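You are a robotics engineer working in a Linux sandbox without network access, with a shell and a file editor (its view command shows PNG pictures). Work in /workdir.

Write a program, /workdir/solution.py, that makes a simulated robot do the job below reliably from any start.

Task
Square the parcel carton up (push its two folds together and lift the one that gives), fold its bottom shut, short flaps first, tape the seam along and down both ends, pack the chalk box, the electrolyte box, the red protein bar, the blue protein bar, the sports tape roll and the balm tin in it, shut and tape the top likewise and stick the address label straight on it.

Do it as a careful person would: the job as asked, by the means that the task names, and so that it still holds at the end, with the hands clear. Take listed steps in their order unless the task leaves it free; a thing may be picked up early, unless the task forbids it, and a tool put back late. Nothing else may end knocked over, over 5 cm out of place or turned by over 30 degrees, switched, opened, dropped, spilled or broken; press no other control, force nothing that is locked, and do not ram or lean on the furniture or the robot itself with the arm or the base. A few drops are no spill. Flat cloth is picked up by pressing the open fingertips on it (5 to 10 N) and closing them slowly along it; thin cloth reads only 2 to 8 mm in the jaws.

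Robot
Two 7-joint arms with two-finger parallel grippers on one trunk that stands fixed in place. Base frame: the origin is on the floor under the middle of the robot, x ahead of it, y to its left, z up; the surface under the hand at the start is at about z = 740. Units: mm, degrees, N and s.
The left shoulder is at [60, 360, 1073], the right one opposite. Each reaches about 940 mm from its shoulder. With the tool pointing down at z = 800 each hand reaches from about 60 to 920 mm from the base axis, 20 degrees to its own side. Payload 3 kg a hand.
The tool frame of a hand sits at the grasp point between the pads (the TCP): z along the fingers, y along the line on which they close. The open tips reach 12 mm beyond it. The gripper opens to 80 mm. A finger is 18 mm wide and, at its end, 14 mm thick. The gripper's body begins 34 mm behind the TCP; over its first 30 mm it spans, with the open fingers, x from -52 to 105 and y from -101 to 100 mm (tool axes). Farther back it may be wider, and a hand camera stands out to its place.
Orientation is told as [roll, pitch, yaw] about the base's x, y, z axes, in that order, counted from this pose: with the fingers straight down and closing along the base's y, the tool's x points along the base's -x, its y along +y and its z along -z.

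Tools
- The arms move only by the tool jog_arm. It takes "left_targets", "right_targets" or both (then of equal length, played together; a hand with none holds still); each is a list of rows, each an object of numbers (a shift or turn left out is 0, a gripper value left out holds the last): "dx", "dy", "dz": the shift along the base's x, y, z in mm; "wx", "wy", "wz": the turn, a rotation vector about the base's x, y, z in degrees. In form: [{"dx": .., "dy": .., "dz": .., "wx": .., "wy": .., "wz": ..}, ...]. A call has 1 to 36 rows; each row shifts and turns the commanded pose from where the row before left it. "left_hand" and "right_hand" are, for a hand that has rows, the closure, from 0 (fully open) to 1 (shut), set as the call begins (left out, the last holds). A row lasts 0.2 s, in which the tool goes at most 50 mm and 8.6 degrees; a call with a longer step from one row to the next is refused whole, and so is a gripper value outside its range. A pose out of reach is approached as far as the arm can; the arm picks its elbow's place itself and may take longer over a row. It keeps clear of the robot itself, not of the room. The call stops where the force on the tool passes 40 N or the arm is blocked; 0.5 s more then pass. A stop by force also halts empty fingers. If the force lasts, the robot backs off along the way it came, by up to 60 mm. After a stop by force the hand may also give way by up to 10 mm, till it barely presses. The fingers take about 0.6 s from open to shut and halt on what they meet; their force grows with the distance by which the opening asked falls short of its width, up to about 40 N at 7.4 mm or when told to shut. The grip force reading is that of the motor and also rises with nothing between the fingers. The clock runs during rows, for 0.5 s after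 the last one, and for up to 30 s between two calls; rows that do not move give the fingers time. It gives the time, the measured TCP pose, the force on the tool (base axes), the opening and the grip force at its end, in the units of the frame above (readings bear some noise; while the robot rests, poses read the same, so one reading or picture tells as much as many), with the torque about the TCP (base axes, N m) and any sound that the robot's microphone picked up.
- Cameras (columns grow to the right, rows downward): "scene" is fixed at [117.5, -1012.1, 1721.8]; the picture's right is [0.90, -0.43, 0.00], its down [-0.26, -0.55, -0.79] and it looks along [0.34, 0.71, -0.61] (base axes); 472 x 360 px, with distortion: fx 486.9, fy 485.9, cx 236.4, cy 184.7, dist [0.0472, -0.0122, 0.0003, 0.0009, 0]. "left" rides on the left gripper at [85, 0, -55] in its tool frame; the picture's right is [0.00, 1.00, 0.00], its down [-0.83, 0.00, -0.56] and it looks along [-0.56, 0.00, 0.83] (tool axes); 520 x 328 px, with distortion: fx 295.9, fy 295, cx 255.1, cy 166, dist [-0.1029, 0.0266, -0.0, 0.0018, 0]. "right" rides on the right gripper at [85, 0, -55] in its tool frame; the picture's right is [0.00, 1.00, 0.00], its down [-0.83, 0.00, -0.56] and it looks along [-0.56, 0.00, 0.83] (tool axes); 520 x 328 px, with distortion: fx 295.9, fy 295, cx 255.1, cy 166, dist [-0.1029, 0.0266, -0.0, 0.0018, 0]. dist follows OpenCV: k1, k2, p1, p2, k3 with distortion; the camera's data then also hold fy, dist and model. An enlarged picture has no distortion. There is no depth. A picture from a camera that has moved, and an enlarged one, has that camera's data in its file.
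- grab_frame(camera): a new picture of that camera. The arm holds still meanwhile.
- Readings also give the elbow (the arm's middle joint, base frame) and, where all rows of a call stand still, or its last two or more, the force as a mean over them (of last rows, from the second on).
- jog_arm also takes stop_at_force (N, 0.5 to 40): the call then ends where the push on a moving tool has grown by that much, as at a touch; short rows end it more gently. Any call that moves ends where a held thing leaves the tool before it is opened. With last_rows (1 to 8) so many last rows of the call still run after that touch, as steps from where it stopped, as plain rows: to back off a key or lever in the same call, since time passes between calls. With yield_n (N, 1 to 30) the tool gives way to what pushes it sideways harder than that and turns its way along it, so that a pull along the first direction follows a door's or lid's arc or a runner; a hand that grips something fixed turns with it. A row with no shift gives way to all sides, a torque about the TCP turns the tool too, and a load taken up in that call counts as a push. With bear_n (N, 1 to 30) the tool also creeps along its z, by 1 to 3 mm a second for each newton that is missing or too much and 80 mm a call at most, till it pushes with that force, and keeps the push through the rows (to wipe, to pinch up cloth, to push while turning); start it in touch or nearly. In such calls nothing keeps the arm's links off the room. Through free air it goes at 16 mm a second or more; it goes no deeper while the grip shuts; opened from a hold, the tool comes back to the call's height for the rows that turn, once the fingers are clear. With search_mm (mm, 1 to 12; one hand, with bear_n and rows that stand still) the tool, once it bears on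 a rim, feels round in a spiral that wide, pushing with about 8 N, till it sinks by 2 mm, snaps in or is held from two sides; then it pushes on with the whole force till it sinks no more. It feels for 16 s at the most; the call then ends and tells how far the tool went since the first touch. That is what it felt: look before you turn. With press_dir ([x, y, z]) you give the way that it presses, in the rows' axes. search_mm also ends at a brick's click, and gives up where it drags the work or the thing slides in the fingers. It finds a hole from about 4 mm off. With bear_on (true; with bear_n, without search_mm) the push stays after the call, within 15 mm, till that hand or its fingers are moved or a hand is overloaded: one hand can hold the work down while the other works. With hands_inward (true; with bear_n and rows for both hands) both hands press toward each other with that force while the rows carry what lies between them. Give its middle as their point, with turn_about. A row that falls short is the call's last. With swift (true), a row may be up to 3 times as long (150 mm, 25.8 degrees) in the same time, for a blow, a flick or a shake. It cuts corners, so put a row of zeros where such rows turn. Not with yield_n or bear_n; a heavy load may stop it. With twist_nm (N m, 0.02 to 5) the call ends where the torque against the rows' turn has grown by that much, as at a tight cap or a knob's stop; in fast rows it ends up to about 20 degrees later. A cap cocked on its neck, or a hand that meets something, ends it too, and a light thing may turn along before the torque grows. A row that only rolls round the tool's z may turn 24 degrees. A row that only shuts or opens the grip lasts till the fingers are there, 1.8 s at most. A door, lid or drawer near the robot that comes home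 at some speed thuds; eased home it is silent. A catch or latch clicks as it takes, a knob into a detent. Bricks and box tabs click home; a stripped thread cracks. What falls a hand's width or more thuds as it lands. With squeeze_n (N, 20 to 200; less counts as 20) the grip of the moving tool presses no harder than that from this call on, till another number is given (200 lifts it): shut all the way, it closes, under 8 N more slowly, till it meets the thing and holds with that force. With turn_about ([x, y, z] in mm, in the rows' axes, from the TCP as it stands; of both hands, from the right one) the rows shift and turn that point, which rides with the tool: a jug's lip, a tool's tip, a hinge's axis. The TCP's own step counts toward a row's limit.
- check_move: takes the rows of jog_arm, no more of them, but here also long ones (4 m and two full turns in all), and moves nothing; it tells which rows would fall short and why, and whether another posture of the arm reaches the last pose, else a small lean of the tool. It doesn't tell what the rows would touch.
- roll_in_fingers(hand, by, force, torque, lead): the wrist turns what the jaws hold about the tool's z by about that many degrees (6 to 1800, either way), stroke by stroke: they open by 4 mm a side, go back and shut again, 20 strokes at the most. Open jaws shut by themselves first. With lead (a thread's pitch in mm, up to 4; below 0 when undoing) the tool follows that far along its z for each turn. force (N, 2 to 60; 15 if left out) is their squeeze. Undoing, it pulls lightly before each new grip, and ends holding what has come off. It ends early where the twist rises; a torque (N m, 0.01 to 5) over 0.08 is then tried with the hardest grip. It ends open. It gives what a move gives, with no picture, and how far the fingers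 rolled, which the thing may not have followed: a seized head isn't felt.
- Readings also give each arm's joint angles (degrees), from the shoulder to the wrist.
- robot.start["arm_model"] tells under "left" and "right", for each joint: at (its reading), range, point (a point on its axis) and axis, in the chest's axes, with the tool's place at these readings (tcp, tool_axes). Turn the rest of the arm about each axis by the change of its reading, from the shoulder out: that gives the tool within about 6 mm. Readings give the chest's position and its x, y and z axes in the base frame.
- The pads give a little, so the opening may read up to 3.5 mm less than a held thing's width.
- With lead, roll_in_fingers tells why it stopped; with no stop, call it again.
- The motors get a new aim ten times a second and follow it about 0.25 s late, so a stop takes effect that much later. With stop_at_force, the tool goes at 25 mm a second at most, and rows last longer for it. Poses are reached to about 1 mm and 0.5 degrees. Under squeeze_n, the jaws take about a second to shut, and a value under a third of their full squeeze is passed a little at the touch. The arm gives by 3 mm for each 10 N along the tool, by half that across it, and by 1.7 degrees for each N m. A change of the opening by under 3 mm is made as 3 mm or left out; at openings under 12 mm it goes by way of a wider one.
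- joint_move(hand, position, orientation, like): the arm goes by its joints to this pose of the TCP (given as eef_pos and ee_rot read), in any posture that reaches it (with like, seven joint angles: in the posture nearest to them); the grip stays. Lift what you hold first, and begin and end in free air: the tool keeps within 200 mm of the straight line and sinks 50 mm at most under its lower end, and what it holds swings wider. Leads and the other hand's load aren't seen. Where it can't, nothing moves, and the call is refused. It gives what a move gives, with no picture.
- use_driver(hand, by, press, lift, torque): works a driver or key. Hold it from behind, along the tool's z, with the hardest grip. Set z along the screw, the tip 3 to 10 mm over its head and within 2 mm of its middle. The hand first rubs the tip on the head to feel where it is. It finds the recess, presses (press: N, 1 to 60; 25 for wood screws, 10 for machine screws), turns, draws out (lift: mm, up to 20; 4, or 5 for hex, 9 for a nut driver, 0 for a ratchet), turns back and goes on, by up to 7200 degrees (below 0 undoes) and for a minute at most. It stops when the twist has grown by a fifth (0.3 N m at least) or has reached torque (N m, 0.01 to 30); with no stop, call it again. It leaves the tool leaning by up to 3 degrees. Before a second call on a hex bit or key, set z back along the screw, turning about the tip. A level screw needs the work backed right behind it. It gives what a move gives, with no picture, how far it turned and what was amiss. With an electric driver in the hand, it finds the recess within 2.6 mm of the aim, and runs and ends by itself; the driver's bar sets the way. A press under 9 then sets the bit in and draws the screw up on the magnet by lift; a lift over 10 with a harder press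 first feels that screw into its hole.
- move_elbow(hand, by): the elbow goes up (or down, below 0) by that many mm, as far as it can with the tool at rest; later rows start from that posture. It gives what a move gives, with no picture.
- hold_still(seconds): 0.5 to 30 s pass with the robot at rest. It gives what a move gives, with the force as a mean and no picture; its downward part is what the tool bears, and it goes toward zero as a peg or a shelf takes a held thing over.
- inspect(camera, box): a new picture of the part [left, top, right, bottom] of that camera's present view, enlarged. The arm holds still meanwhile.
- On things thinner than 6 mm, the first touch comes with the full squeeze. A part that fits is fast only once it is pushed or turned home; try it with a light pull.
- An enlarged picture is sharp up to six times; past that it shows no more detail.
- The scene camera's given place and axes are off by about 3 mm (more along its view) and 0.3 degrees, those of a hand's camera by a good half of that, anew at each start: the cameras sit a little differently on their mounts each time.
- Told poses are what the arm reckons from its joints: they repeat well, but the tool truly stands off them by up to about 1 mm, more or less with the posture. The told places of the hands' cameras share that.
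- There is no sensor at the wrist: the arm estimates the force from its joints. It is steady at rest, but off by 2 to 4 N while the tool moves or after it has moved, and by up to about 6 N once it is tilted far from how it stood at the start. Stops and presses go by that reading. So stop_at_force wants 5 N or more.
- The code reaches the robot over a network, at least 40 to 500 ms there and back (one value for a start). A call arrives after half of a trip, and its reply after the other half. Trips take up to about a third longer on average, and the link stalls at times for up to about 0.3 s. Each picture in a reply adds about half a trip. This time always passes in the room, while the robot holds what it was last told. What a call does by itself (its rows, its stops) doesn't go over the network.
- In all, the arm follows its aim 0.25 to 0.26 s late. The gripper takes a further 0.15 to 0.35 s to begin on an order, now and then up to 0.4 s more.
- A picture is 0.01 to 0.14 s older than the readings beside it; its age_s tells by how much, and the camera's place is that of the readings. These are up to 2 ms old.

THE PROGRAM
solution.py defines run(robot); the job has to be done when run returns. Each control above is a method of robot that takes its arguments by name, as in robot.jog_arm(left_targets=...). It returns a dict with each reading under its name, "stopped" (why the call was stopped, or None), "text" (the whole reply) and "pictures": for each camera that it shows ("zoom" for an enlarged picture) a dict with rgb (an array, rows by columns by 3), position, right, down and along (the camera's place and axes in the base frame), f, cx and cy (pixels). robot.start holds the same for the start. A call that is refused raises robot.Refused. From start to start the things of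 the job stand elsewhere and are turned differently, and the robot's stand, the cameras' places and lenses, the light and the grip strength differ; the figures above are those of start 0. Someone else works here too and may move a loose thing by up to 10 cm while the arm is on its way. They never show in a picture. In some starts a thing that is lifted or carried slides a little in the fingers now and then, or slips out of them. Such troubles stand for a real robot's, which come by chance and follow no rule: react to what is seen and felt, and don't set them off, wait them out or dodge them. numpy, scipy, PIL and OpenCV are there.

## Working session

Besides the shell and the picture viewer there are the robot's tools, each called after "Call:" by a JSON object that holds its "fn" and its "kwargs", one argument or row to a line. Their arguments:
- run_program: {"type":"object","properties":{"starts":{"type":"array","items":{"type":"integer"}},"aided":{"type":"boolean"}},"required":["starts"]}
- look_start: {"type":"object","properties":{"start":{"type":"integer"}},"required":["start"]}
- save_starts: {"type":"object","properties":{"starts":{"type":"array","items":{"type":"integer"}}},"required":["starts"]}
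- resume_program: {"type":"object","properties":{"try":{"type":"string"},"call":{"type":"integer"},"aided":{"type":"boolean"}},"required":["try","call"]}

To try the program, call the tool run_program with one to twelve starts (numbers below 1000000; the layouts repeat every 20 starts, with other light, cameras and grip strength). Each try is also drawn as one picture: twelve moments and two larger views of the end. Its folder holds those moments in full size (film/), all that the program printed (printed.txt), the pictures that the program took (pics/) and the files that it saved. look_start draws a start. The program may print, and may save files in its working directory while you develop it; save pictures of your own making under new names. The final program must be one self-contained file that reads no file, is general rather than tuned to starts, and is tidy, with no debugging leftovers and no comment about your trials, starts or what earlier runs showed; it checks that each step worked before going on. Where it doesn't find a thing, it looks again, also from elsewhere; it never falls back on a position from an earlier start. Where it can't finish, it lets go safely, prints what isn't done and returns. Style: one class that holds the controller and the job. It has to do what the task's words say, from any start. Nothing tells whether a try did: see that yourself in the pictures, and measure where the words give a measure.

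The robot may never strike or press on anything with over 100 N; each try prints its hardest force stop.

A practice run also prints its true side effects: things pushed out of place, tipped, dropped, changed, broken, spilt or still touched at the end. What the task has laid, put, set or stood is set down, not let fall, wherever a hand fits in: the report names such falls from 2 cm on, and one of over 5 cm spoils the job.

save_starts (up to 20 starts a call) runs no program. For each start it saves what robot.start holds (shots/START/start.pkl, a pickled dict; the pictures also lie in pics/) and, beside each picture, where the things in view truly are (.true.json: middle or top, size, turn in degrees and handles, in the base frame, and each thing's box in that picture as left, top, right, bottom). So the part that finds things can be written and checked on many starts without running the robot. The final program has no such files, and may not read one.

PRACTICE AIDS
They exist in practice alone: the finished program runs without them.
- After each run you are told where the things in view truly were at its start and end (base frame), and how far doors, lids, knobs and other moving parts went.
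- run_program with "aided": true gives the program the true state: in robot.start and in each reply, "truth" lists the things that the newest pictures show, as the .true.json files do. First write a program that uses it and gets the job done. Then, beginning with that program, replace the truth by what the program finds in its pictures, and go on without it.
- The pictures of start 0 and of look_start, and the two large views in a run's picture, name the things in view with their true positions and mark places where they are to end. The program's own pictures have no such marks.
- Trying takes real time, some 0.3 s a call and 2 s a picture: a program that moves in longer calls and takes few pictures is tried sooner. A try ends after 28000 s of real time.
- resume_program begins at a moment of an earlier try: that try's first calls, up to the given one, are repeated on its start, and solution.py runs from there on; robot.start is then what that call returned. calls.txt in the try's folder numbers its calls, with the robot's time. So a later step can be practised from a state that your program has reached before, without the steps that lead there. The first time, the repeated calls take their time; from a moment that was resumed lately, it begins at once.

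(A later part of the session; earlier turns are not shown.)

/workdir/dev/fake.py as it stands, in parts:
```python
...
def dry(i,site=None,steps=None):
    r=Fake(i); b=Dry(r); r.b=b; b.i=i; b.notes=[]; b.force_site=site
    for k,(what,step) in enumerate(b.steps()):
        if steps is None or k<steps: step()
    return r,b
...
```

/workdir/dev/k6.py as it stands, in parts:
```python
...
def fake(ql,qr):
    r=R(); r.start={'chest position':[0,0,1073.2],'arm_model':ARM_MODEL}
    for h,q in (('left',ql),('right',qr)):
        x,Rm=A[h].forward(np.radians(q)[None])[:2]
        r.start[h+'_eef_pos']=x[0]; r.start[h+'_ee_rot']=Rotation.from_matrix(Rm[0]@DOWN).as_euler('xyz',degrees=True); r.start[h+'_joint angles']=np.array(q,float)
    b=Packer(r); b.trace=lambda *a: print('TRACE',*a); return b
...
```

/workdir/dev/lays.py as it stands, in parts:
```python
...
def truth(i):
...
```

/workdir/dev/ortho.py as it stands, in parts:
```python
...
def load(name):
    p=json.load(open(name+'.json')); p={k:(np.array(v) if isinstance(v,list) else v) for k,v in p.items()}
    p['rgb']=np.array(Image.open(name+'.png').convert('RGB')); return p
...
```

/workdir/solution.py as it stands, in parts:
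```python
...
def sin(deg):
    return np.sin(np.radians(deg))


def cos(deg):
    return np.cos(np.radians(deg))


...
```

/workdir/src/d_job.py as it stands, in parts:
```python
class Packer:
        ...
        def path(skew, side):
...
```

```bash
cd /workdir && cat dev/dbg.py dev/mk.py dev/fake.py dev/all.sh dev/why.py dev/lays.py
```

```text
# ---- DEBUG ----
import json, time, pickle, base64, traceback
from PIL import Image
ARM_MODEL = {'left': {'at': [1.29, -12.35, 0.11, 143.59, -0.06, 48.71, 1.34], 'range': [[-164.0, 164.0], [-99.0, 99.0], [-164.0, 164.0], [6.0, 174.0], [-164.0, 164.0], [-33.0, 179.0], [-209.0, 119.0]], 'point': [[60.0, 360.0, 0.0], [60.0, 360.0, 0.0], [-7.6, 361.5, 308.7], [73.0, 359.5, 326.3], [416.0, 351.3, 135.3], [416.0, 351.3, 135.3], [504.1, 349.2, 28.3]], 'axis': [[0.0, 0.0, -1.0], [0.0225, 0.9997, 0.0], [0.2139, -0.0048, -0.9768], [0.0244, 0.9997, 0.0004], [-0.7518, 0.0181, 0.6592], [0.0251, 0.9997, 0.0012], [-0.0009, -0.0012, 1.0]], 'slides': [False, False, False, False, False, False, False], 'tcp': [504.2, 349.3, -71.7], 'tool_axes': [[-1.0, 0.0018, -0.0009], [0.0018, 1.0, 0.0012], [0.0009, 0.0012, -1.0]]}, 'right': {'at': [30.84, -3.15, 4.28, 127.99, 0.32, 55.28, 34.98], 'range': [[-164.0, 164.0], [-99.0, 99.0], [-164.0, 164.0], [6.0, 174.0], [-164.0, 164.0], [-33.0, 179.0], [-209.0, 119.0]], 'point': [[60.0, -360.0, 0.0], [60.0, -360.0, 0.0], [45.1, -368.9, 315.5], [112.5, -321.5, 320.0], [409.2, -113.6, 168.3], [409.2, -113.6, 168.3], [481.1, -63.4, 61.1]], 'axis': [[0.0, 0.0, 1.0], [-0.5126, 0.8586, 0.0], [-0.0471, -0.0281, 0.9985], [-0.5752, 0.818, -0.0041], [0.6726, 0.4701, -0.5715], [-0.5726, 0.8198, 0.0005], [-0.0023, -0.001, -1.0]], 'slides': [False, False, False, False, False, False, False], 'tcp': [480.9, -63.5, -38.9],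 'tool_axes': [[-1.0, 0.0008, 0.0023], [0.0008, 1.0, -0.001], [-0.0023, -0.001, -1.0]]}}
PICS = True; JOINTS = (); STOP = None; RESUME = None; TORQUE = ()
PAL = dict(table=(60,90,110),grey=(128,128,128),card=(190,140,90),red=(255,0,0),green=(0,200,0),blue=(0,0,255),purple=(170,0,220),yellow=(255,255,0),orange=(255,130,0),white=(255,255,255),black=(0,0,0),hidden=(255,170,200))
SHAPES = dict(FLAT=FLAT, LYING=LYING_TUBE, STANDING=STANDING_TUBE, SIDE=ON_ITS_SIDE, **{f'{n}{t}': d[t] for n, d in dict(OPEN=OPEN, HALF=HALF_OPEN, SHUT=SHUT).items() for t in d})
def shape_name(t): return [n for n, s in SHAPES.items() if s is t][0]
def log(*a):
    print(*a, file=open('log.txt', 'a'))
class Stop(BaseException): pass
class Proxy:
    def __init__(s, r): s.r = r; s.n = 0; s.start = r.start; s.Refused = r.Refused; s.heard = []; s.T = {}
    def __getattr__(s, name):
        def call(**k):
            s.n += 1
            try: rep = getattr(s.r, name)(**k)
            except s.Refused as w: log('   refused', name, str(w)[:100]); raise
            s.heard += [l.split(':', 1)[-1].strip() for l in rep['text'].split('\n') if 'heard' in l]
            if name == 'grab_frame': s.T = {t['name']: t for t in rep.get('truth', [])}
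            if rep['stopped'] and not k.get('stop_at_force'): log('   STOPPED #%d' % s.n, name, rep['stopped'][:150])
            return rep
        return call
def _keep(pic, name):
    Image.fromarray(pic['rgb']).save(f'{name}.png')
    json.dump({k: (v.tolist() if isinstance(v, np.ndarray) else v) for k, v in pic.items() if k != 'rgb'}, open(f'{name}.json', 'w'))
def _state(self):
    return dict(n=self.robot.n, cameras=self.cameras, poses=self.poses, shape=shape_name(self.things['carton']), site=self.site, taken=self.taken, load=self.load, aim=self.aim,
                extra={k: v for k, v in vars(self).items() if k not in ('robot', 'last', 'arms', 'aim', 'load', 'taken', 'cameras', 'things', 'poses', 'site', 'raw', 'steps', 'truths', 'pic')}, model=self.robot.start['arm_model'])
def _trace(self, tag, cam='scene'):
    self.k = getattr(self, 'k', 0) + 1
    if tag.startswith('=='):
        self.step = getattr(self, 'step', -1) + 1
        pickle.dump(_state(self), open(f'state{self.step}.pkl', 'wb'))
        log(tag, 'step', self.step, '#%d' % self.robot.n, 't%.0f' % self.last['clock'])
        if STOP is not None and self.step >= STOP: raise Stop
        return
    T = {}
    if PICS and cam:
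        _keep(self.robot.grab_frame(camera=cam)['pictures'][cam], f't{self.k:03d}_' + tag.split()[0]); T = self.robot.T
    c = T.get('parcel carton', {})
    ang = {''.join(w[0] for w in n.split()[2:]) if not n.startswith('parcel carton b') else 'k' + ''.join(w[0] for w in n.split()[3:]): t['now'] for n, t in T.items() if 'now' in t}
    f = lambda h: str(np.round(self.last[h + '_wrist_force']).astype(int).tolist()).replace(' ', '') + (' T' + str(np.round(self.last[h + '_ft_torque'], 2).tolist()).replace(' ', '') if h in TORQUE else '') + ' o%.0f' % self.opening(h) + ' m%.0f' % np.degrees(np.minimum(self.joints(h) - self.arms[h].low, self.arms[h].high - self.joints(h))).min()
    log(f'{self.k}', tag, '#%d t%.0f' % (self.robot.n, self.last['clock']), *([[int(x) for x in c['centre']], c.get('yaw'), c.get('tilt')] if c else []), ' '.join(f'{k}={v:.0f}' for k, v in sorted(ang.items()) if abs(v) > 0.5), 'L', f('left'), 'R', f('right'), *dict.fromkeys(self.robot.heard))
    self.robot.heard = []
def _true(self, name, pose):
    T = self.truths
    if name != 'carton':
        t = [t for n, t in T.items() if n.endswith({'label': 'address label'}.get(name, name))]
        return '' if not t or name == 'leaflet' else 'err %.1f %.1f %.1f' % (*(pose[:2] - t[0]['centre'][:2]), wrap(pose[2] - t[0]['yaw'], 90))
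    s = shape_name(self.things[name]); cs = []; ss = []
    if s == 'FLAT' and 'parcel carton' in T:
        t = T['parcel carton']; return 'err %.1f %.1f %.1f' % (*(pose[:2] - t['centre'][:2] - 85 * level(t['yaw'])[:2]), wrap(pose[2] - t['yaw'], 90))
    if s[:4] in ('OPEN', 'HALF', 'SHUT'):
        for n, t in T.items():
            if 'flap' in n and 'pivot' in t:
                ax = unit(vec(*t['axis'][:2], 0)); long = n.split()[2] in ('front', 'back'); nr = np.cross(ax, Z)
                cs.append(min([vec(*t['pivot'][:2], 0) + k * nr * (87 if long else 121.5) for k in (1, -1)], key=lambda p: np.linalg.norm(p[:2] - pose[:2])))
                if long: ss.append(wrap(pose[2] - heading(ax), 180))
        if cs: return 'err %.1f %.1f %.1f' % (*(pose[:2] - np.mean(cs, 0)[:2]), np.mean(ss) if ss else np.nan)
    return ' '.join('%.0f' % t['now'] for n, t in T.items() if 'now' in t and 'flap' not in n)
def _seen(self, name, quality, pose, views):
    self.k = getattr(self, 'k', 0) + 1
    thing = self.things[name]
    log(f'{self.k}   see', shape_name(thing) if name == 'carton' else name, 'q%.2f' % quality, None if pose is None else pose.round().astype(int).tolist(), '' if pose is None else _true(self, name, pose), '' if quality >= thing.least else 'FAIL')
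    if len(views) <= 2:
        ims = []
        for v in views:
            im = np.array([PAL[c] for c in COLOURS], np.uint8)[v.colour]; raw = self.raw.get(id(v.colour), im).copy()
            if pose is not None:
                w, c = silhouette(v, thing.shape(*pose[3:]), pose); m = (c > 127).astype(np.uint8); e = m - cv2.erode(m, np.ones((3, 3))); im[w][e > 0] = raw[w][e > 0] = (0, 255, 255)
            ims.append(np.vstack([raw, im]))
        Image.fromarray(np.hstack(ims)).save(f's{self.k:03d}_{name.split()[0]}.png')
        pickle.dump(dict(name=name, shape=shape_name(self.things['carton']), pose=pose, before=self.poses.get(name), views=[tuple(v) for v in views], truth=self.truths), open(f's{self.k:03d}.pkl', 'wb'))
        self.truths = {}
_snap = Packer.snap; _look = Packer.look
def _snap2(self, hand):
    pic = _snap(self, hand); self.truths.update(self.robot.T); self.pic = pic
    return pic
def _look2(self, hand):
    v = _look(self, hand); p = self.pic
    self.raw = dict(list(self.raw.items())[-3:]); self.raw[id(v.colour)] = cv2.undistort(p['rgb'], np.array([[p['f'], 0, p['cx']], [0, p['fy'], p['cy']], [0, 0, 1]]), np.array(p['dist'])); del self.pic
    return v
def _planned(self, hand, room, path):
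    if room < 8: log('      plan', hand, 'room %.0f' % room, path[0][0].round())
_move = Packer.move; _tj = Packer.turn_joints
def _move2(self, *a, **k):
    try: return _move(self, *a, **k)
    finally:
        for h in JOINTS:
            if h in k: log('      q', h[0], np.degrees(self.joints(h)).round().astype(int).tolist(), self.pose(h)[0].round().astype(int).tolist())
def _tj2(self, hand, goal, *a):
    _tj(self, hand, goal, *a)
    if hand in JOINTS: log('      J', np.degrees(goal).round().astype(int).tolist(), '->', np.degrees(self.joints(hand)).round().astype(int).tolist())
_give_up = Packer.give_up
def _give_up2(self):
    log('GIVE UP', *[f'{f.name}:{f.lineno}' for f in traceback.extract_tb(__import__('sys').exc_info()[2])], repr(__import__('sys').exc_info()[1])[:300]); self.trace('trouble')
    for h in HANDS: self.trace('trouble', h); log(h, self.pose(h)[0].round(), np.degrees(self.joints(h)).round())
    _give_up(self)
Packer.trace = _trace; Packer.seen = _seen; Packer.planned = _planned; Packer.snap = _snap2; Packer.look = _look2; Packer.move = _move2; Packer.turn_joints = _tj2; Packer.give_up = _give_up2
def begin(robot):
    S = pickle.loads(base64.b64decode(RESUME)) if RESUME else None
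    if 'arm_model' not in robot.start: robot.start['arm_model'] = S['model'] if S else ARM_MODEL
    b = Packer(Proxy(robot)); b.raw = {}; b.truths = {}
    if S:
        b.robot.n = S['n']; b.things['carton'] = SHAPES[S['shape']]; vars(b).update(S['extra']); b.step -= 1
        for k in ('cameras', 'poses', 'site', 'taken', 'load', 'aim'): setattr(b, k, S[k])
        steps = b.steps; first = b.step + 1; b.steps = lambda: steps()[first:]
    return b
def run(robot):
    b = begin(robot); t0 = time.process_time()
    try: b.run()
    except Stop: pass
    except Exception: log(traceback.format_exc()); raise
    log('end t%.0f cpu %.0f' % (b.last['clock'], time.process_time() - t0))
#!/usr/bin/env python3
"""mk.py [stop=N] [resume=runs/NNN_startX:step] [set='python'] [extra=file]"""
import sys,glob,base64,pickle,ast
o=dict(a.split('=',1) for a in sys.argv[1:])
s=''.join(open(f).read() for f in sorted(glob.glob('/workdir/src/[a-y]_*.py')))+open('/workdir/dev/dbg.py').read()
if 'stop' in o: s+=f"STOP = {o['stop']}\n"
if 'resume' in o:
    d,k=o['resume'].split(':'); b=open(f'/workdir/runs/{d}/state{k}.pkl','rb').read()
    s+=f"RESUME = {base64.b64encode(b)!r}\n"; print('resume try',d,'call',pickle.loads(b)['n'])
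if 'set' in o: s+=o['set']+'\n'
if 'extra' in o: s+=open(o['extra']).read()
ast.parse(s); open('/workdir/solution.py','w').write(s)
"""kinematic dry run: fake.py layouts... ; prints per step the least joint room and the least hand clearance"""
import sys,glob,pickle,inspect,time,collections; sys.path.insert(0,'/workdir/dev')
for f in sorted(glob.glob('/workdir/src/[a-y]_*.py')): exec(compile(open(f).read(),f,'exec'))
import lays
found=pickle.load(open('/workdir/dev/found.pkl','rb'))
class Fake:
    class Refused(Exception): pass
    def __init__(s,i):
        s.start=pickle.load(open(f'/workdir/shots/{i}/start.pkl','rb')); s.t=0; s.calls=0
        ch=np.array(s.start['chest position'],float); s.arms={h:read_arm(s.start['arm_model'][h],ch) for h in HANDS}
        s.q={h:np.radians(s.start[h+'_joint angles']) for h in HANDS}; s.o=dict(left=80,right=80); s.low={}
        s.P={h:tuple(v[0] for v in forward(s.arms[h],s.q[h][None])[:2]) for h in HANDS}; s.start.update(s.rep())
    def rep(s):
        r=dict(clock=s.t,stopped=None,text=''); s.calls+=1
        for h in HANDS:
            r[h+'_eef_pos']=s.P[h][0]; r[h+'_ee_rot']=Rotation.from_matrix(s.P[h][1]@DOWN).as_euler('xyz',degrees=True); r[h+'_opening']=s.o[h]; r[h+'_joint angles']=np.degrees(s.q[h]); r[h+'_wrist_force']=np.zeros(3)
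        return r
    def where(s):
        fr=[f.function for f in inspect.stack(0)]
        return [f for f in fr if f in vars(Packer) and f not in('move','nudge','set_jaws','swing','turn_joints','run','sightings')]
    def note(s,key,v):
        s.low[key]=min(s.low.get(key,1e9),v)
    def check(s,h,w):
        b=s.b; o=HANDS[h=='left']; tcp,R=s.P[h]; pts=tcp+np.vstack([hull(s.o[h]),b.load[h]])@R.T
        if w in('open_tube','slide_flat'): pts=pts[:-18]
        for n,p in b.poses.items():
            if n!='carton': s.note((w,h[0],n),distance(pts,b.things[n].bodies,p).min())
        sk=skeleton(s.arms[h],s.q[h][None])[0]
        if 'leaflet' in b.poses: s.note((w,h[0],'leaflet/arm'),distance(sk[:20],b.things['leaflet'].bodies,b.poses['leaflet']).min()-55)
        s.note((w,h[0],'table/arm'),sk[8:20,2].min()-TABLE-55)
    def jog_arm(s,**k):
        W=s.where(); w=W[0]
        for h in HANDS:
            if h+'_hand' in k:
                o=80*(1-k[h+'_hand'])
                if o==0: o={'stand_up':3.3,'true_up':3.3,'fold_long':3.3,'take_gun':22,'take_label':.2}.get(w,0)
                if o==0 and w=='pick': o=ITEMS[s.b.item].width-1
                s.o[h]=o
        n=len(k.get('left_targets') or k['right_targets']); assert 1<=n<=36
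        for j in range(n):
            for h in HANDS:
                if h+'_targets' not in k: continue
                r=k[h+'_targets'][j]; d=vec(r['dx'],r['dy'],r['dz']); t=vec(r['wx'],r['wy'],r['wz']); assert np.linalg.norm(d)<=50 and np.linalg.norm(t)<=8.6,(w,d,t)
                if not (d.any() or abs(t).max()>1e-6): continue
                s.P[h]=s.P[h][0]+d,Rotation.from_rotvec(t,degrees=True).as_matrix()@s.P[h][1]
                o=HANDS[h=='left']; q,room=solve(s.arms[h],s.P[h],s.q[h][None],4,skeleton(s.arms[o],s.q[o][None])[0]); s.q[h]=q[0]
                s.note((w,h[0],'JOINT'),solve(s.arms[h],s.P[h],q,0,np.full((1,3),1e4))[1][0]); s.note((w,h[0],'ARMS'),room[0]+15); s.check(h,w)
        s.t+=n*.2+.8; return s.rep()
    def joint_move(s,hand,position,orientation,like):
        w=s.where()[0]; q0=s.q[hand]
        for q in np.linspace(q0,np.radians(like),12):
            s.q[hand]=q; s.P[hand]=tuple(v[0] for v in forward(s.arms[hand],q[None])[:2]); s.check(hand,w+'~')
        s.t+=1+np.degrees(abs(q-q0).max())/40; return s.rep()
    def hold_still(s,seconds): s.t+=seconds; return s.rep()
class Dry(Packer):
    def trace(s,tag,cam=None):
        if tag.startswith(('site','swing')): s.notes.append(tag+('' if tag[1]=='i' else ':'+s.robot.where()[1]))
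    def planned(s,h,room,path): pass
    def look(s,h): return None
    def sight(s,name,views,rigid=1): return True
    def taped(s,top): s.park(*HANDS); return True
    def pack(s,name): s.item=name; Packer.pack(s,name)
    def survey(s):
        F=found[s.i]; T=lays.truth(s.i)
        s.poses={'carton':vec(*F['flat']),'tape gun':vec(*F['gun']),'label':vec(*F['label']),'leaflet':vec(*F['leaflet']),**{n:vec(*T[n]['centre'][:2],T[n]['yaw']) for n in ITEMS}}
        for spots in SURVEY: s.move(**{h: viewpoint(vec(*spot, TABLE), X, np.interp(spot[0], [450, 900], [5, 25]), 560) for h, spot in zip(HANDS, spots)})
        s.choose_site(F['edge'])
        if s.force_site is not None: s.site=vec(*s.force_site,TABLE)
Packer.trace=Packer.planned=None
fit=lambda v,t,g,r=0:(1,np.array(g,float)); share=lambda *a:1; carried=lambda *a:None
def dry(i,site=None,steps=None):
    r=Fake(i); b=Dry(r); r.b=b; b.i=i; b.notes=[]; b.force_site=site
    for k,(what,step) in enumerate(b.steps()):
        if steps is None or k<steps: step()
    return r,b
if __name__=='__main__':
    for i in map(int,sys.argv[1:]):
        t0=time.time(); r,b=dry(i)
        bad=[f'{w}.{h}.{n.split()[0] if "/" not in n else n}={v:.0f}' for (w,h,n),v in r.low.items() if v<(9 if n=='JOINT' else 0) and not (w=='open_tube' and n=='tape gun' and v>-4) and not (w in('pick',) and n in ITEMS) and not (w=='take_gun' and n=='tape gun') and not (w=='take_label' and n=='label')]
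        print(i,*b.notes,'t%.0f calls %d cpu%.0f'%(r.t,r.calls,time.time()-t0),'\n    ',*bad,flush=True)
#!/bin/bash
cd /workdir; export OMP_NUM_THREADS=1; python3 dev/fake.py 0 1 2 3 4 5 6 7 8 9 > /tmp/f1.txt 2>&1 & python3 dev/fake.py 10 11 12 13 14 15 16 17 18 19 > /tmp/f2.txt 2>&1; wait; cat /tmp/f1.txt /tmp/f2.txt | sed 's/ t[0-9]* calls.*//' | paste - - | tr -s ' \t' ' '
import sys; args=sys.argv[1:]
exec(open('/workdir/dev/fake.py').read().split("if __name__")[0])
jog=Fake.jog_arm; jm=Fake.joint_move
def show(s,h,tag):
    w=s.where()[0]
    if w in args[1].split(','): print('  ',w,getattr(s.b,'item','') if w=='pick' else '',tag,h[0],s.P[h][0].round().astype(int),np.degrees(s.q[h]).round().astype(int),'%.0f'%solve(s.arms[h],s.P[h],s.q[h][None],0,np.full((1,3),1e4))[1][0])
def jog2(s,**k):
    q=dict(s.q); r=jog(s,**k)
    for h in HANDS:
        if abs(q[h]-s.q[h]).max()>.03: show(s,h,'jog')
    return r
Fake.jog_arm=jog2
Dry.planned=lambda s,h,room,path: s.robot.where()[0] in args[1].split(',') and print('  plan %.0f'%room)
for i in args[0].split(','): print(i); dry(int(i))
import json,glob,numpy as np,cv2
def rundir(i): return f'/workdir/runs/{"060" if i<10 else "077"}_start{20+i}'
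def truth(i):
    T={}
    for f in glob.glob(f'/workdir/shots/{i}/pics/*.true.json'):
        j=json.load(open(f)); j=j if isinstance(j,list) else j.get('things',j)
        for t in j: T[t['name']]=t
    T.update(json.load(open(rundir(i)+'/truth.json')))
    for n in list(T):
        if 'tape gun' in n: T['gun']=T[n]
    if 'label feeder' not in T:
        t=T['address label']; a=np.radians(t['yaw']+90); T['label feeder']=dict(t,centre=[t['centre'][0]+26*np.cos(a),t['centre'][1]+26*np.sin(a),777])
    return T
ITEMS=('chalk box','electrolyte box','red protein bar','blue protein bar','sports tape roll','balm tin')
def px(p): p=np.array(p,float); return np.stack([(700-p[...,1])*0.28,(1000-p[...,0])*0.28],-1).round().astype(np.int32)
def rect(c,yaw,l,w):
    a=np.radians(yaw); u=np.array([np.cos(a),np.sin(a)]); v=np.array([-u[1],u[0]]); c=np.array(c[:2])
    return np.array([c+u*l/2*i+v*w/2*j for i,j in ((1,1),(1,-1),(-1,-1),(-1,1))])
def draw(i,extra=None):
    T=truth(i); im=np.full((224,400,3),255,np.uint8)
    for x in range(200,1001,100): cv2.line(im,tuple(px([x,700])),tuple(px([x,-750])),(225,225,225) if x!=500 else (170,170,170))
    for y in range(-700,701,100): cv2.line(im,tuple(px([200,y])),tuple(px([1000,y])),(225,225,225) if y else (170,170,170))
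    c=T['parcel carton']; y=np.radians(c['yaw']); e=np.array([np.cos(y),np.sin(y)]); f=np.array(c['centre'][:2])+85*e
    cv2.polylines(im,[px(rect(f,c['yaw'],410,271))],True,(30,110,170))
    for n,col in zip(ITEMS,((90,90,90),(0,160,0),(0,0,255),(255,0,0),(200,0,160),(0,190,220))):
        if n in T: t=T[n]; cv2.fillPoly(im,[px(rect(t['centre'],t['yaw'],*t['size'][:2]))],col)
        else: print(i,'no',n)
    g=T['gun']; a=np.radians(g['yaw']); u=np.array([np.cos(a),np.sin(a)]); v=np.array([-u[1],u[0]]); gc=np.array(g['centre'][:2])
    cv2.circle(im,tuple(px(gc+35*u+8.5*v)),int(55*.28),(0,120,255),-1); cv2.line(im,tuple(px(gc-153*u-17.5*v)),tuple(px(gc-23*u-17.5*v)),(0,0,200),6); cv2.circle(im,tuple(px(gc+141*u-50*v)),4,(0,0,0),-1)
    t=T['label feeder']; cv2.fillPoly(im,[px(rect(t['centre'],t['yaw'],120,118))],(40,40,40))
    for n,t in T.items():
        if 'leaflet' in n or 'instruction' in n or 'sheet' in n: cv2.polylines(im,[px(rect(t['centre'],t['yaw'],*t['size'][:2]))],True,(120,120,120)); print(i,t['centre'],t['size'],t['yaw'],t['tilt'])
    cv2.putText(im,str(i),(3,15),0,0.5,(0,0,0))
    if extra: extra(im,T)
    return im
if __name__=='__main__':
    print(sorted({n for i in range(20) for n in truth(i) if not n.startswith('parcel carton')}))
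    cv2.imwrite('/tmp/m.png',np.vstack([np.hstack([draw(4*r+k) for k in range(4)]) for r in range(5)]))
```

```bash
cd /workdir && python3 dev/lays.py > /dev/null; ls runs/081_start22 | head -100 | tr '\n' ' '; echo; cat runs/081_start22/log.txt | cut -c1-200
```

```text
calls.txt film film.png log.txt pics printed.txt s014.pkl s014_carton.png s015.pkl s015_carton.png s018.pkl s018_carton.png s021.pkl s021_carton.png s022.pkl s022_carton.png s023.pkl s023_carton.png s026.pkl s026_carton.png s028.pkl s028_carton.png s032.pkl s032_carton.png s033.pkl s033_carton.png s036.pkl s036_carton.png s038.pkl s038_carton.png s039.pkl s039_carton.png s042.pkl s042_carton.png s043.pkl s043_carton.png s049.pkl s049_carton.png s050.pkl s050_tape.png s051.pkl s051_tape.png s052.pkl s052_tape.png solution.py state0.pkl state1.pkl state2.pkl state3.pkl state4.pkl t012_site.json t012_site.png t016_pressed.json t016_pressed.png t017_slid.json t017_slid.png t019_open.json t019_open.png t020_back.json t020_back.png t024_open.json t024_open.png t025_back.json t025_back.png t029_left.json t029_left.png t030_turned.json t030_turned.png t031_stands.json t031_stands.png t034_pinched.json t034_pinched.png t035_square.json t035_square.png t040_short.json t040_short.png t041_shortoff.json t041_shortoff.png t044_hold.json t044_hold.png t045_f1.json t045_f1.png t046_f2.json t046_f2.png t047_shut.json t047_shut.png t053_gripped.json t053_gripped.png t054_seat.json t054_seat.png t055_lifted.json t055_lifted.png t056_wall.json t056_wall.png t057_up.json t057_up.png t058_top.json t058_top.png t059_brace.json t059_brace.png 
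== find the things step 0 #0 t0
2   see FLAT q1.00 [636, -20, -90] err -2.2 -0.2 0.2 
3   see tape gun q0.97 [637, -305, 2]  
4   see leaflet q0.99 [1011, -22, 0]  
5   see label q0.98 [714, -465, 0] err 1.1 0.3 -0.0 
6   see balm tin q0.91 [608, 276, 0] err -0.1 -0.3 6.0 
7   see sports tape roll q0.79 [775, 353, 0] err -2.2 1.1 -41.1 
8   see blue protein bar q0.88 [459, 344, 85] err -3.4 -1.5 -0.4 
9   see red protein bar q0.93 [496, 232, 45] err -4.5 -1.4 -0.2 
10   see electrolyte box q0.94 [662, 395, 64] err -2.1 0.6 -0.1 
11   see chalk box q0.94 [778, 231, 41] err -2.5 0.5 -2.3 
12 site [580.  -5.] room 17 items 127 edge 434 #10 t10  L [-2,0,4] o80 m54 R [1,1,1] o80 m75
== open the carton step 1 #10 t10
14   see FLAT q0.99 [638, -18, -90] err 0.1 2.1 -0.0 
15   see FLAT q0.97 [637, -18, -91] err -0.7 1.5 -1.4 
16 pressed #28 t38 [638, 65, 743] -90.0 0 kw=178 lw=2 rw=2 L [-5,2,14] o64 m58 R [-3,-3,15] o6 m60
17 slid #30 t41 [640, 80, 742] -90.0 0 kw=178 lw=2 rw=2 L [-1,-4,11] o64 m59 R [1,-7,13] o6 m60
18   see FLAT q0.97 [638, -2, -91] err -1.8 2.1 0.1 
19 open #39 t60 [640, -46, 750] -91.0 4 kw=92 lw=88 rw=88 L [-2,1,2] o64 m48 R [2,-2,0] o6 m58
20 back #43 t88 [641, -40, 742] -91.0 0 kw=140 lw=40 rw=40 L [-2,0,4] o64 m50 R [1,0,0] o6 m52
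21   see LYING q0.99 [641, -110, -90, 34] 146 
22   see LYING q0.98 [639, -111, -91, 34] 34 146 34 
23   see LYING q0.97 [638, -110, -91, 34] 34 34 146 
24 open #70 t133 [641, -143, 752] -90.0 4 kw=94 lw=86 rw=86 L [-2,1,2] o64 m47 R [2,-1,-1] o6 m53
25 back #74 t161 [639, -140, 748] -91.0 4 fbf=1 kw=130 lw=50 rw=50 L [-2,0,4] o64 m48 R [2,1,-1] o6 m51
26   see LYING q0.99 [638, -187, -89, 43] 135 
== square it step 2 #82 t173
28   see LYING q1.00 [639, -182, -89, 43] 135 45 
29 left pinched #92 t190 fbf=1 kw=137 lw=43 rw=43 L [-2,0,4] o3 m36 R [1,-1,-2] o6 m47
30 turned #94 t197 [492, -3, 882] -65.0 88 fbf=1 kbf=-2 kw=126 lw=54 rw=54 L [-2,-1,1] o3 m73 R [0,-2,-2] o6 m47
31 stands #99 t204 [493, -2, 876] -64.0 90 fbf=1 kbf=-1 kw=127 lw=53 rw=53 L [-2,0,0] o40 m80 R [0,-1,-1] o6 m47
32   see STANDING q0.98 [579, -16, 116, 52] 53 53 
33   see STANDING q0.97 [580, -20, 116, 52] 53 53 127 
34 pinched #116 t230 [493, -3, 876] -64.0 90 fbf=1 kbf=-1 kw=128 lw=52 rw=52 L [-3,0,3] o3 m49 R [2,-3,-1] o3 m65
35 square #122 t271 [498, -38, 876] -65.0 90 fbf=1 kbf=-1 kw=93 lw=87 rw=87 L [-2,0,1] o40 m54 R [1,-1,-2] o40 m72
36   see STANDING q0.99 [580, -5, 115, 89] 87 87 
== fold the bottom shut step 3 #128 t280
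38   see OPEN189 q0.99 [580, -5, 115, 1, 0, 4, 7] err 1.3 0.3 0.5 
39   see OPEN189 q0.98 [579, -7, 115, 1, 0, 4, 7] err 1.0 -1.6 -0.0 
40 short #144 t304 [500, -43, 876] -65.0 90 kbf=-1 kw=91 lbf=120 lw=89 rbf=119 rw=89 L [2,-6,5] o0 m44 R [0,4,5] o0 m68
41 shortoff #147 t328 [500, -43, 876] -65.0 90 fbf=-2 kbf=-1 kw=91 lbf=72 lw=89 rbf=72 rw=89 L [-2,0,4] o0 m32 R [2,-1,-1] o0 m76
42   see HALF189 q0.97 [581, -6, 116, -2, 1] err 1.9 1.2 0.8 
43   see HALF189 q0.88 [578, -7, 115, -2, 1] err -1.4 0.9 0.5 
44 hold #168 t361 [499, -44, 876] -65.0 90 ftf=1 kbf=-1 kw=91 lbf=92 lw=89 rbf=92 rw=89 L [-3,0,6] o80 m67 R [2,-1,1] o3 m57
45 f1 #176 t392 [499, -43, 876] -65.0 90 fbf=38 ftf=1 kbf=-1 kw=90 lbf=87 lw=90 rbf=86 rw=90 L [-2,1,5] o80 m43 R [3,0,0] o30 m42
46 f2 #185 t413 [500, -43, 876] -65.0 90 fbf=45 kbf=45 kw=90 lbf=87 lw=90 rbf=87 rw=90 L [-2,-1,10] o80 m39 R [1,-2,0] o3 m62
47 shut #191 t423 [499, -43, 876] -65.0 90 fbf=90 ftf=1 kbf=90 kw=90 lbf=90 lw=90 rbf=90 L [-2,-1,16] o66 m38 R [2,-3,-1] o30 m62
== tape the bottom step 4 #191 t423
49   see SHUT189 q0.98 [578, -8, 114] err 0.8 -0.9 -0.6 
50   see tape gun q0.99 [644, -369, 11] err 0.4 0.5 -0.1 
51   see tape gun q0.99 [644, -369, 11] err 0.1 0.1 0.0 
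52   see tape gun q0.98 [645, -369, 11] err 0.6 0.0 0.0 
53 gripped #209 t450 [500, -43, 876] -65.0 90 fbf=90 kbf=90 lbf=90 lw=90 rbf=90 rw=90 L [-4,0,15] o66 m38 R [0,-1,-1] o22 m45
54 seat 0.96 [-0.1  1.1 -0.4] #211 t450 [500, -43, 876] -65.0 90 fbf=90 kbf=90 lbf=90 lw=90 rbf=90 L [-4,0,15] o66 m38 R [0,-1,-1] o22 m45
55 lifted 0.96 [ 3.3  2.  -2.1] #215 t457 [500, -43, 876] -65.0 90 fbf=90 kbf=90 lbf=90 lw=90 rbf=90 rw=90 L [-4,0,15] o66 m38 R [0,-2,-6] o22 m36
      plan right room -56 [ 679. -232. 1165.]
56 wall #220 t470 [500, -43, 876] -65.0 90 fbf=90 kbf=90 lbf=90 lw=90 rbf=90 rw=90 L [-4,0,16] o66 m38 R [4,-6,-6] o22 m27 rip
57 up #222 t472 [500, -43, 877] -65.0 90 fbf=90 kbf=90 lbf=90 lw=90 rbf=90 rw=90 L [-5,0,16] o66 m38 R [3,-6,-7] o22 m31 rip
58 top #225 t478 [500, -43, 876] -65.0 90 fbf=90 ftf=1 kbf=90 lbf=90 lw=90 rbf=90 rw=90 L [-5,-1,16] o66 m38 R [2,-4,2] o22 m32 rip rip, rip
59 brace #233 t490 [500, -43, 876] -65.0 90 fbf=90 kbf=90 lbf=90 lw=90 rbf=90 rw=90 L [-6,2,20] o67 m46 R [1,-3,1] o22 m32
60 end #235 t495 [501, -43, 876] -65.0 90 fbf=90 kbf=90 lbf=90 lw=90 rbf=90 rw=90 L [-5,2,19] o67 m46 R [0,-1,-1] o22 m45 rip, rip, rip
61 down #238 t500 [501, -44, 876] -65.0 90 fbf=90 kbf=90 lbf=90 lw=90 rbf=90 rw=90 L [-4,0,20] o67 m45 R [0,1,-6] o22 m40 rip
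62 cut #240 t503 [501, -45, 876] -65.0 90 fbf=90 kbf=90 lbf=90 lw=90 rbf=90 rw=90 L [-5,1,21] o67 m45 R [0,2,-5] o22 m39 snap
   STOPPED #244 joint_move stopped (right hand): the force on the tool passed its limit at 46 N (the readings are from after the stop); the commanded pose is now the measured on
GIVE UP run:519 seal:1043 park:674 swing:651 _tj2:1392 turn_joints:668 Trouble('stopped (right hand): the force on the tool passed its limit at 46 N (the readings are from after the stop); the command
63 trouble #245 t510 [501, -44, 876] -65.0 90 fbf=90 kbf=90 lbf=90 lw=90 rbf=90 rw=90 L [-3,0,4] o67 m63 R [0,-7,-9] o22 m40
64 trouble #246 t510 [501, -44, 876] -65.0 90 fbf=90 kbf=90 ktf=2 kw=90 lbf=90 lw=90 rbf=90 rw=90 L [-3,0,4] o67 m63 R [0,-7,-9] o22 m40
left [ 609.  145. 1017.] [ -21.   36.   49.   87.   -7.   92. -116.]
65 trouble #247 t510 [501, -44, 876] -65.0 90 fbf=90 kbf=90 ktf=2 kw=90 lbf=90 lw=90 rbf=90 rw=90 L [-3,0,4] o67 m63 R [0,-7,-9] o22 m40
right [ 476.  186. 1209.] [ -20.   38.   95.  114. -118.   67.   79.]
      plan left room 1 [ 470.  296. 1232.]
end t546 cpu 16Traceback (most recent call last):
  File "/workdir/dev/lays.py", line 38, in <module>
    cv2.imwrite('/tmp/m.png',np.vstack([np.hstack([draw(4*r+k) for k in range(4)]) for r in range(5)]))
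                                                   ~~~~^^^^^^^
  File "/workdir/dev/lays.py", line 28, in draw
    g=T['gun']; a=np.radians(g['yaw']); u=np.array([np.cos(a),np.sin(a)]); v=np.array([-u[1],u[0]]); gc=np.array(g['centre'][:2])
      ~^^^^^^^
KeyError: 'gun'
```

View /tmp/m.png

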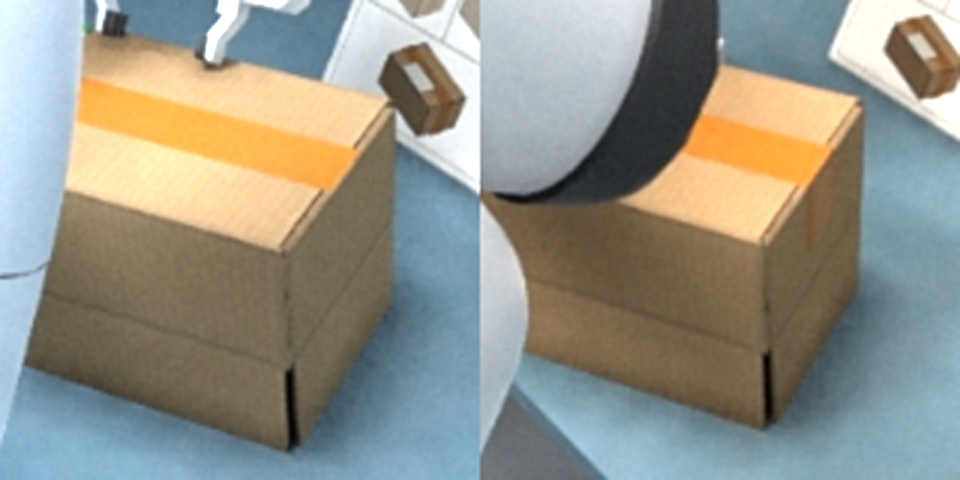

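```bash
cd /workdir && cat > dev/drawlays.py <<'EOF'
import sys,pickle; sys.path.insert(0,'/workdir/dev')
import numpy as np,cv2,lays
found=pickle.load(open('/workdir/dev/found.pkl','rb'))
px,rect=lays.px,lays.rect
def draw(i,site=None):
    T=lays.truth(i); F=found[i]; im=np.full((224,400,3),255,np.uint8)
    for x in range(200,1001,100): cv2.line(im,tuple(px([x,700])),tuple(px([x,-750])),(225,225,225) if x!=500 else (170,170,170))
    for y in range(-700,701,100): cv2.line(im,tuple(px([200,y])),tuple(px([1000,y])),(225,225,225) if y else (170,170,170))
    cv2.line(im,tuple(px([F['edge'],700])),tuple(px([F['edge'],-750])),(255,150,150))
    cv2.polylines(im,[px(rect(F['flat'],F['flat'][2],410,271))],True,(30,110,170))
    for n,col in zip(lays.ITEMS,((90,90,90),(0,160,0),(0,0,255),(255,0,0),(200,0,160),(0,190,220))):
        t=T[n]; cv2.fillPoly(im,[px(rect(t['centre'],t['yaw'],*t['size'][:2]))],col)
    a=np.radians(F['gun'][2]); u=np.array([np.cos(a),np.sin(a)]); v=np.array([-u[1],u[0]]); gc=np.array(F['gun'][:2])
    cv2.circle(im,tuple(px(gc+35*u+8.5*v)),int(55*.28),(0,120,255),-1); cv2.line(im,tuple(px(gc-153*u-17.5*v)),tuple(px(gc-23*u-17.5*v)),(0,0,200),6); cv2.circle(im,tuple(px(gc+141*u-50*v)),4,(0,0,0),-1)
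    L=F['label']; a=np.radians(L[2]); cv2.fillPoly(im,[px(rect(np.array(L[:2])+26*np.array([np.cos(a),np.sin(a)]),L[2],118,120))],(40,40,40))
    L=F['leaflet']; cv2.polylines(im,[px(rect(L,L[2],192,430))],True,(120,120,120))
    if site is not None: cv2.polylines(im,[px(rect(site,115,246,177))],True,(0,0,255))
    cv2.putText(im,str(i),(3,15),0,0.5,(0,0,0))
    return im
if __name__=='__main__':
    S=pickle.load(open('/tmp/sites.pkl','rb')) if len(sys.argv)>1 else {}
    cv2.imwrite('/tmp/m.png',np.vstack([np.hstack([draw(4*r+k,S.get(4*r+k)) for k in range(4)]) for r in range(5)]))
EOF
cat > /tmp/sites.py <<'EOF'
exec(open('/workdir/dev/fake.py').read().split("if __name__")[0])
S={}
for i in range(20):
    r,b=dry(i,steps=1); S[i]=b.site; print(i,b.notes)
pickle.dump(S,open('/tmp/sites.pkl','wb'))
EOF
python3 /tmp/sites.py; python3 dev/drawlays.py s
```

```text
0 ['site [535.  30.] room 16 items 120 edge 387']
1 ['site [470. -75.] room 14 items 106 edge 324']
2 ['site [580.  -5.] room 16 items 126 edge 434']
3 ['site [565. -30.] room 8 items 70 edge 327']
4 ['site [490.  10.] room 6 items 95 edge 322']
5 ['site [585. -20.] room 18 items 122 edge 436']
6 ['site [495.  10.] room 4 items 97 edge 322']
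7 ['site [ 500. -105.] room -10 items 203 edge 324']
8 ['site [585. -20.] room 19 items 158 edge 436']
9 ['site [495.  60.] room 4 items 88 edge 323']
10 ['site [530. -45.] room 22 items 116 edge 384']
11 ['site [495. -35.] room 16 items 116 edge 323']
12 ['site [585. -20.] room 14 items 116 edge 436']
13 ['site [500.  65.] room -3 items 46 edge 322']
14 ['site [520.  75.] room 16 items 130 edge 324']
15 ['site [535. -20.] room 52 items 125 edge 386']
16 ['site [520.  20.] room 9 items 191 edge 326']
17 ['site [535.  15.] room 15 items 137 edge 388']
18 ['site [530.  55.] room 14 items 113 edge 387']
19 ['site [500. -15.] room 15 items 174 edge 322']
```

View /tmp/m.png

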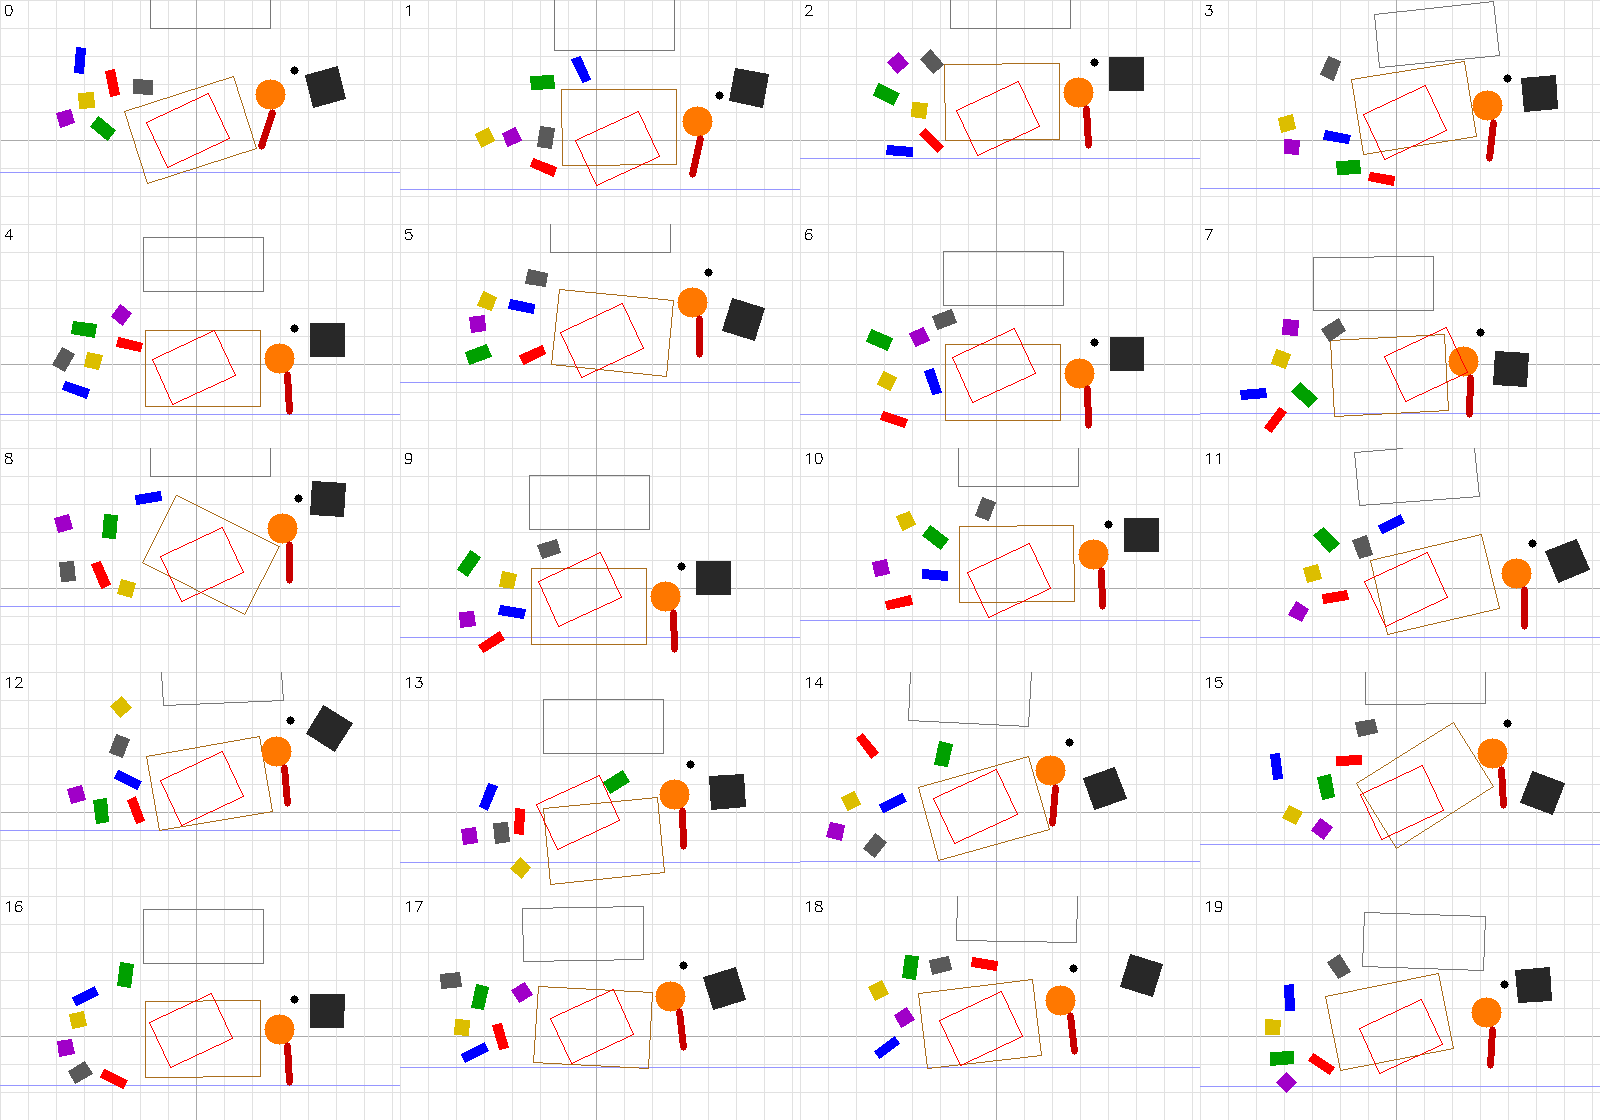

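```bash
cd /workdir && for s in 24 28 37 20; do echo "--- $s"; grep -A30 "tape the bottom" runs/081_start$s/log.txt | sed 's/[a-z]*bf=[0-9-]* //g; s/[klr]w=[0-9]* //g; s/[a-z]tf=[0-9-]* //g' | cut -c1-170 | grep -v "trouble"; done; grep -B3 -A6 "STOPPED" runs/081_start20/log.txt | head -20 | cut -c1-200
```

```text
--- 24
== tape the bottom step 4 #191 t422
49   see SHUT189 q0.99 [491, 4, 114] err 0.6 -1.7 -0.6 
50   see tape gun q0.99 [489, -361, 6] err 0.9 2.9 -2.6 
51   see tape gun q0.97 [489, -362, 9] err 0.9 1.6 0.5 
52   see tape gun q0.99 [488, -363, 9] err 0.5 0.7 0.4 
53 gripped #209 t449 [411, -30, 876] -66.0 90 L [-1,0,17] o65 m24 R [1,0,1] o22 m25
54 seat 0.97 [0.6 2.1 0.2] #211 t449 [411, -30, 876] -66.0 90 L [-1,0,17] o65 m24 R [1,0,1] o22 m25
55 lifted 0.96 [1.5 1.1 0.3] #215 t456 L [0,-1,16] o65 m24 R [-1,-2,-6] o22 m18
      plan right room -54 [ 589. -222. 1165.]
56 wall #220 t470 [411, -30, 876] -66.0 90 L [0,-2,16] o65 m24 R [2,-6,-4] o22 m23
57 up #222 t473 [411, -30, 876] -66.0 90 L [0,-2,16] o65 m24 R [1,-5,-6] o22 m30
58 top #225 t479 [411, -30, 876] -66.0 90 L [0,-2,16] o65 m24 R [2,-4,4] o22 m25 rip rip, rip
59 brace #233 t491 [411, -30, 876] -66.0 90 L [-5,2,21] o66 m58 R [1,-3,3] o22 m24
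60 end #235 t496 [411, -30, 876] -66.0 90 L [-2,1,21] o66 m58 R [2,-1,1] o22 m48 rip, rip, rip, rip
GIVE UP run:519 seal:1042 tape:1134 roll:1113 _move2:1387 move:572 Trouble('right hand out of reach, approached as far as the arm can: row 4 (row 4: the arm would meet th
left [538.  90. 944.] [ -31.   41.   61.  106.   -7.   75. -123.]
right [ 390.  232. 1083.] [  17.   34.   68.  112. -110.   86.   70.]
   refused joint_move it found no way there; nothing moved
   refused joint_move it found no way there; nothing moved
   refused joint_move it found no way there; nothing moved
   refused joint_move it found no way there; nothing moved
   refused joint_move it found no way there; nothing moved
   refused joint_move it found no way there; nothing moved
   refused joint_move it found no way there; nothing moved
   STOPPED #252 joint_move stopped (left hand): the arm was blocked; the commanded pose is now the measured one
end t514 cpu 15
--- 28
--- 37
== tape the bottom step 4 #191 t370
49   see SHUT189 q0.98 [536, 22, 114] err 1.5 4.1 -0.6 
50   see tape gun q0.98 [607, -318, -4] err 0.5 1.0 0.3 
51   see tape gun q0.99 [606, -318, -4] err 0.4 0.6 0.3 
52   see tape gun q0.98 [606, -319, -4] err 0.3 0.2 0.2 
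53 gripped #209 t390 [455, -18, 876] -66.0 90 L [1,4,14] o66 m30 R [0,2,5] o22 m43
54 seat 0.97 [0.9 1.1 0.6] #211 t390 L [1,4,14] o66 m30 R [0,2,5] o22 m43
55 lifted 0.97 [1.5 1.  0.6] #215 t394 L [0,4,15] o66 m30 R [1,1,-4] o22 m25
      plan right room -56 [ 635. -204. 1165.]
56 wall #222 t407 [456, -18, 876] -66.0 90 L [0,3,14] o66 m30 R [3,-6,-3] o22 m23 rip
57 up #224 t409 [456, -18, 877] -66.0 90 L [-1,4,15] o66 m30 R [2,-4,-5] o22 m30 rip
58 top #227 t414 [456, -18, 876] -66.0 90 L [0,2,15] o66 m30 R [-1,0,2] o22 m26 rip rip, rip
59 brace #235 t425 [456, -18, 876] -66.0 90 L [-4,3,20] o67 m53 R [1,1,-1] o22 m26
60 end #237 t429 [456, -17, 876] -66.0 90 L [-2,2,20] o67 m53 R [0,0,-2] o22 m47 rip, rip
GIVE UP run:519 seal:1042 tape:1135 roll:1113 _move2:1387 move:572 Trouble('right hand out of reach, approached as far as the arm can: row 1 (row 1: the arm would meet th
left [583. 108. 943.] [ -28.   46.   58.   96.  -10.   80. -124.]
right [ 435.  253. 1058.] [  29.   33.   50.  104. -109.   78.   70.]
end t467 cpu 15
--- 20
16 pressed #28 t35 [511, 104, 742] -73.0 0 kw=178 lw=2 rw=2 L [-3,2,12] o64 m33 R [-4,-1,16] o6 m53
17 slid #30 t37 [508, 119, 742] -72.0 0 kw=178 lw=2 rw=2 L [1,-2,10] o64 m31 R [1,-6,15] o6 m54
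18   see FLAT q0.98 [529, 42, -73] err -2.2 0.8 -0.3 
   STOPPED #37 jog_arm stopped in row 4 (left hand): the force on the tool passed its limit at 40 N (the readings are from after the stop); the commanded pose is now the mea
GIVE UP run:519 open_up:790 open_tube:849 _move2:1387 move:572 Trouble('stopped in row 4 (left hand): the force on the tool passed its limit at 40 N (the readings are from after the stop); the command
19 trouble #38 t47 [506, 123, 742] -73.0 0 kw=178 lw=2 rw=2 L [0,0,0] o64 m25 R [-1,1,-1] o6 m53
20 trouble #39 t47 [506, 123, 742] -73.0 0 kw=178 lw=2 rw=2 L [0,0,0] o64 m25 R [-1,1,-1] o6 m53
left [467. 248. 753.] [ 10.  24.   3. 149. -10.   8. -50.]
21 trouble #40 t47 [506, 123, 742] -73.0 0 kw=178 lw=2 rw=2 L [0,0,0] o64 m25 R [-1,1,-1] o6 m53
right [ 592. -165.  756.] [ 22.  35.  -2. 121.   4.  24. -89.]
```

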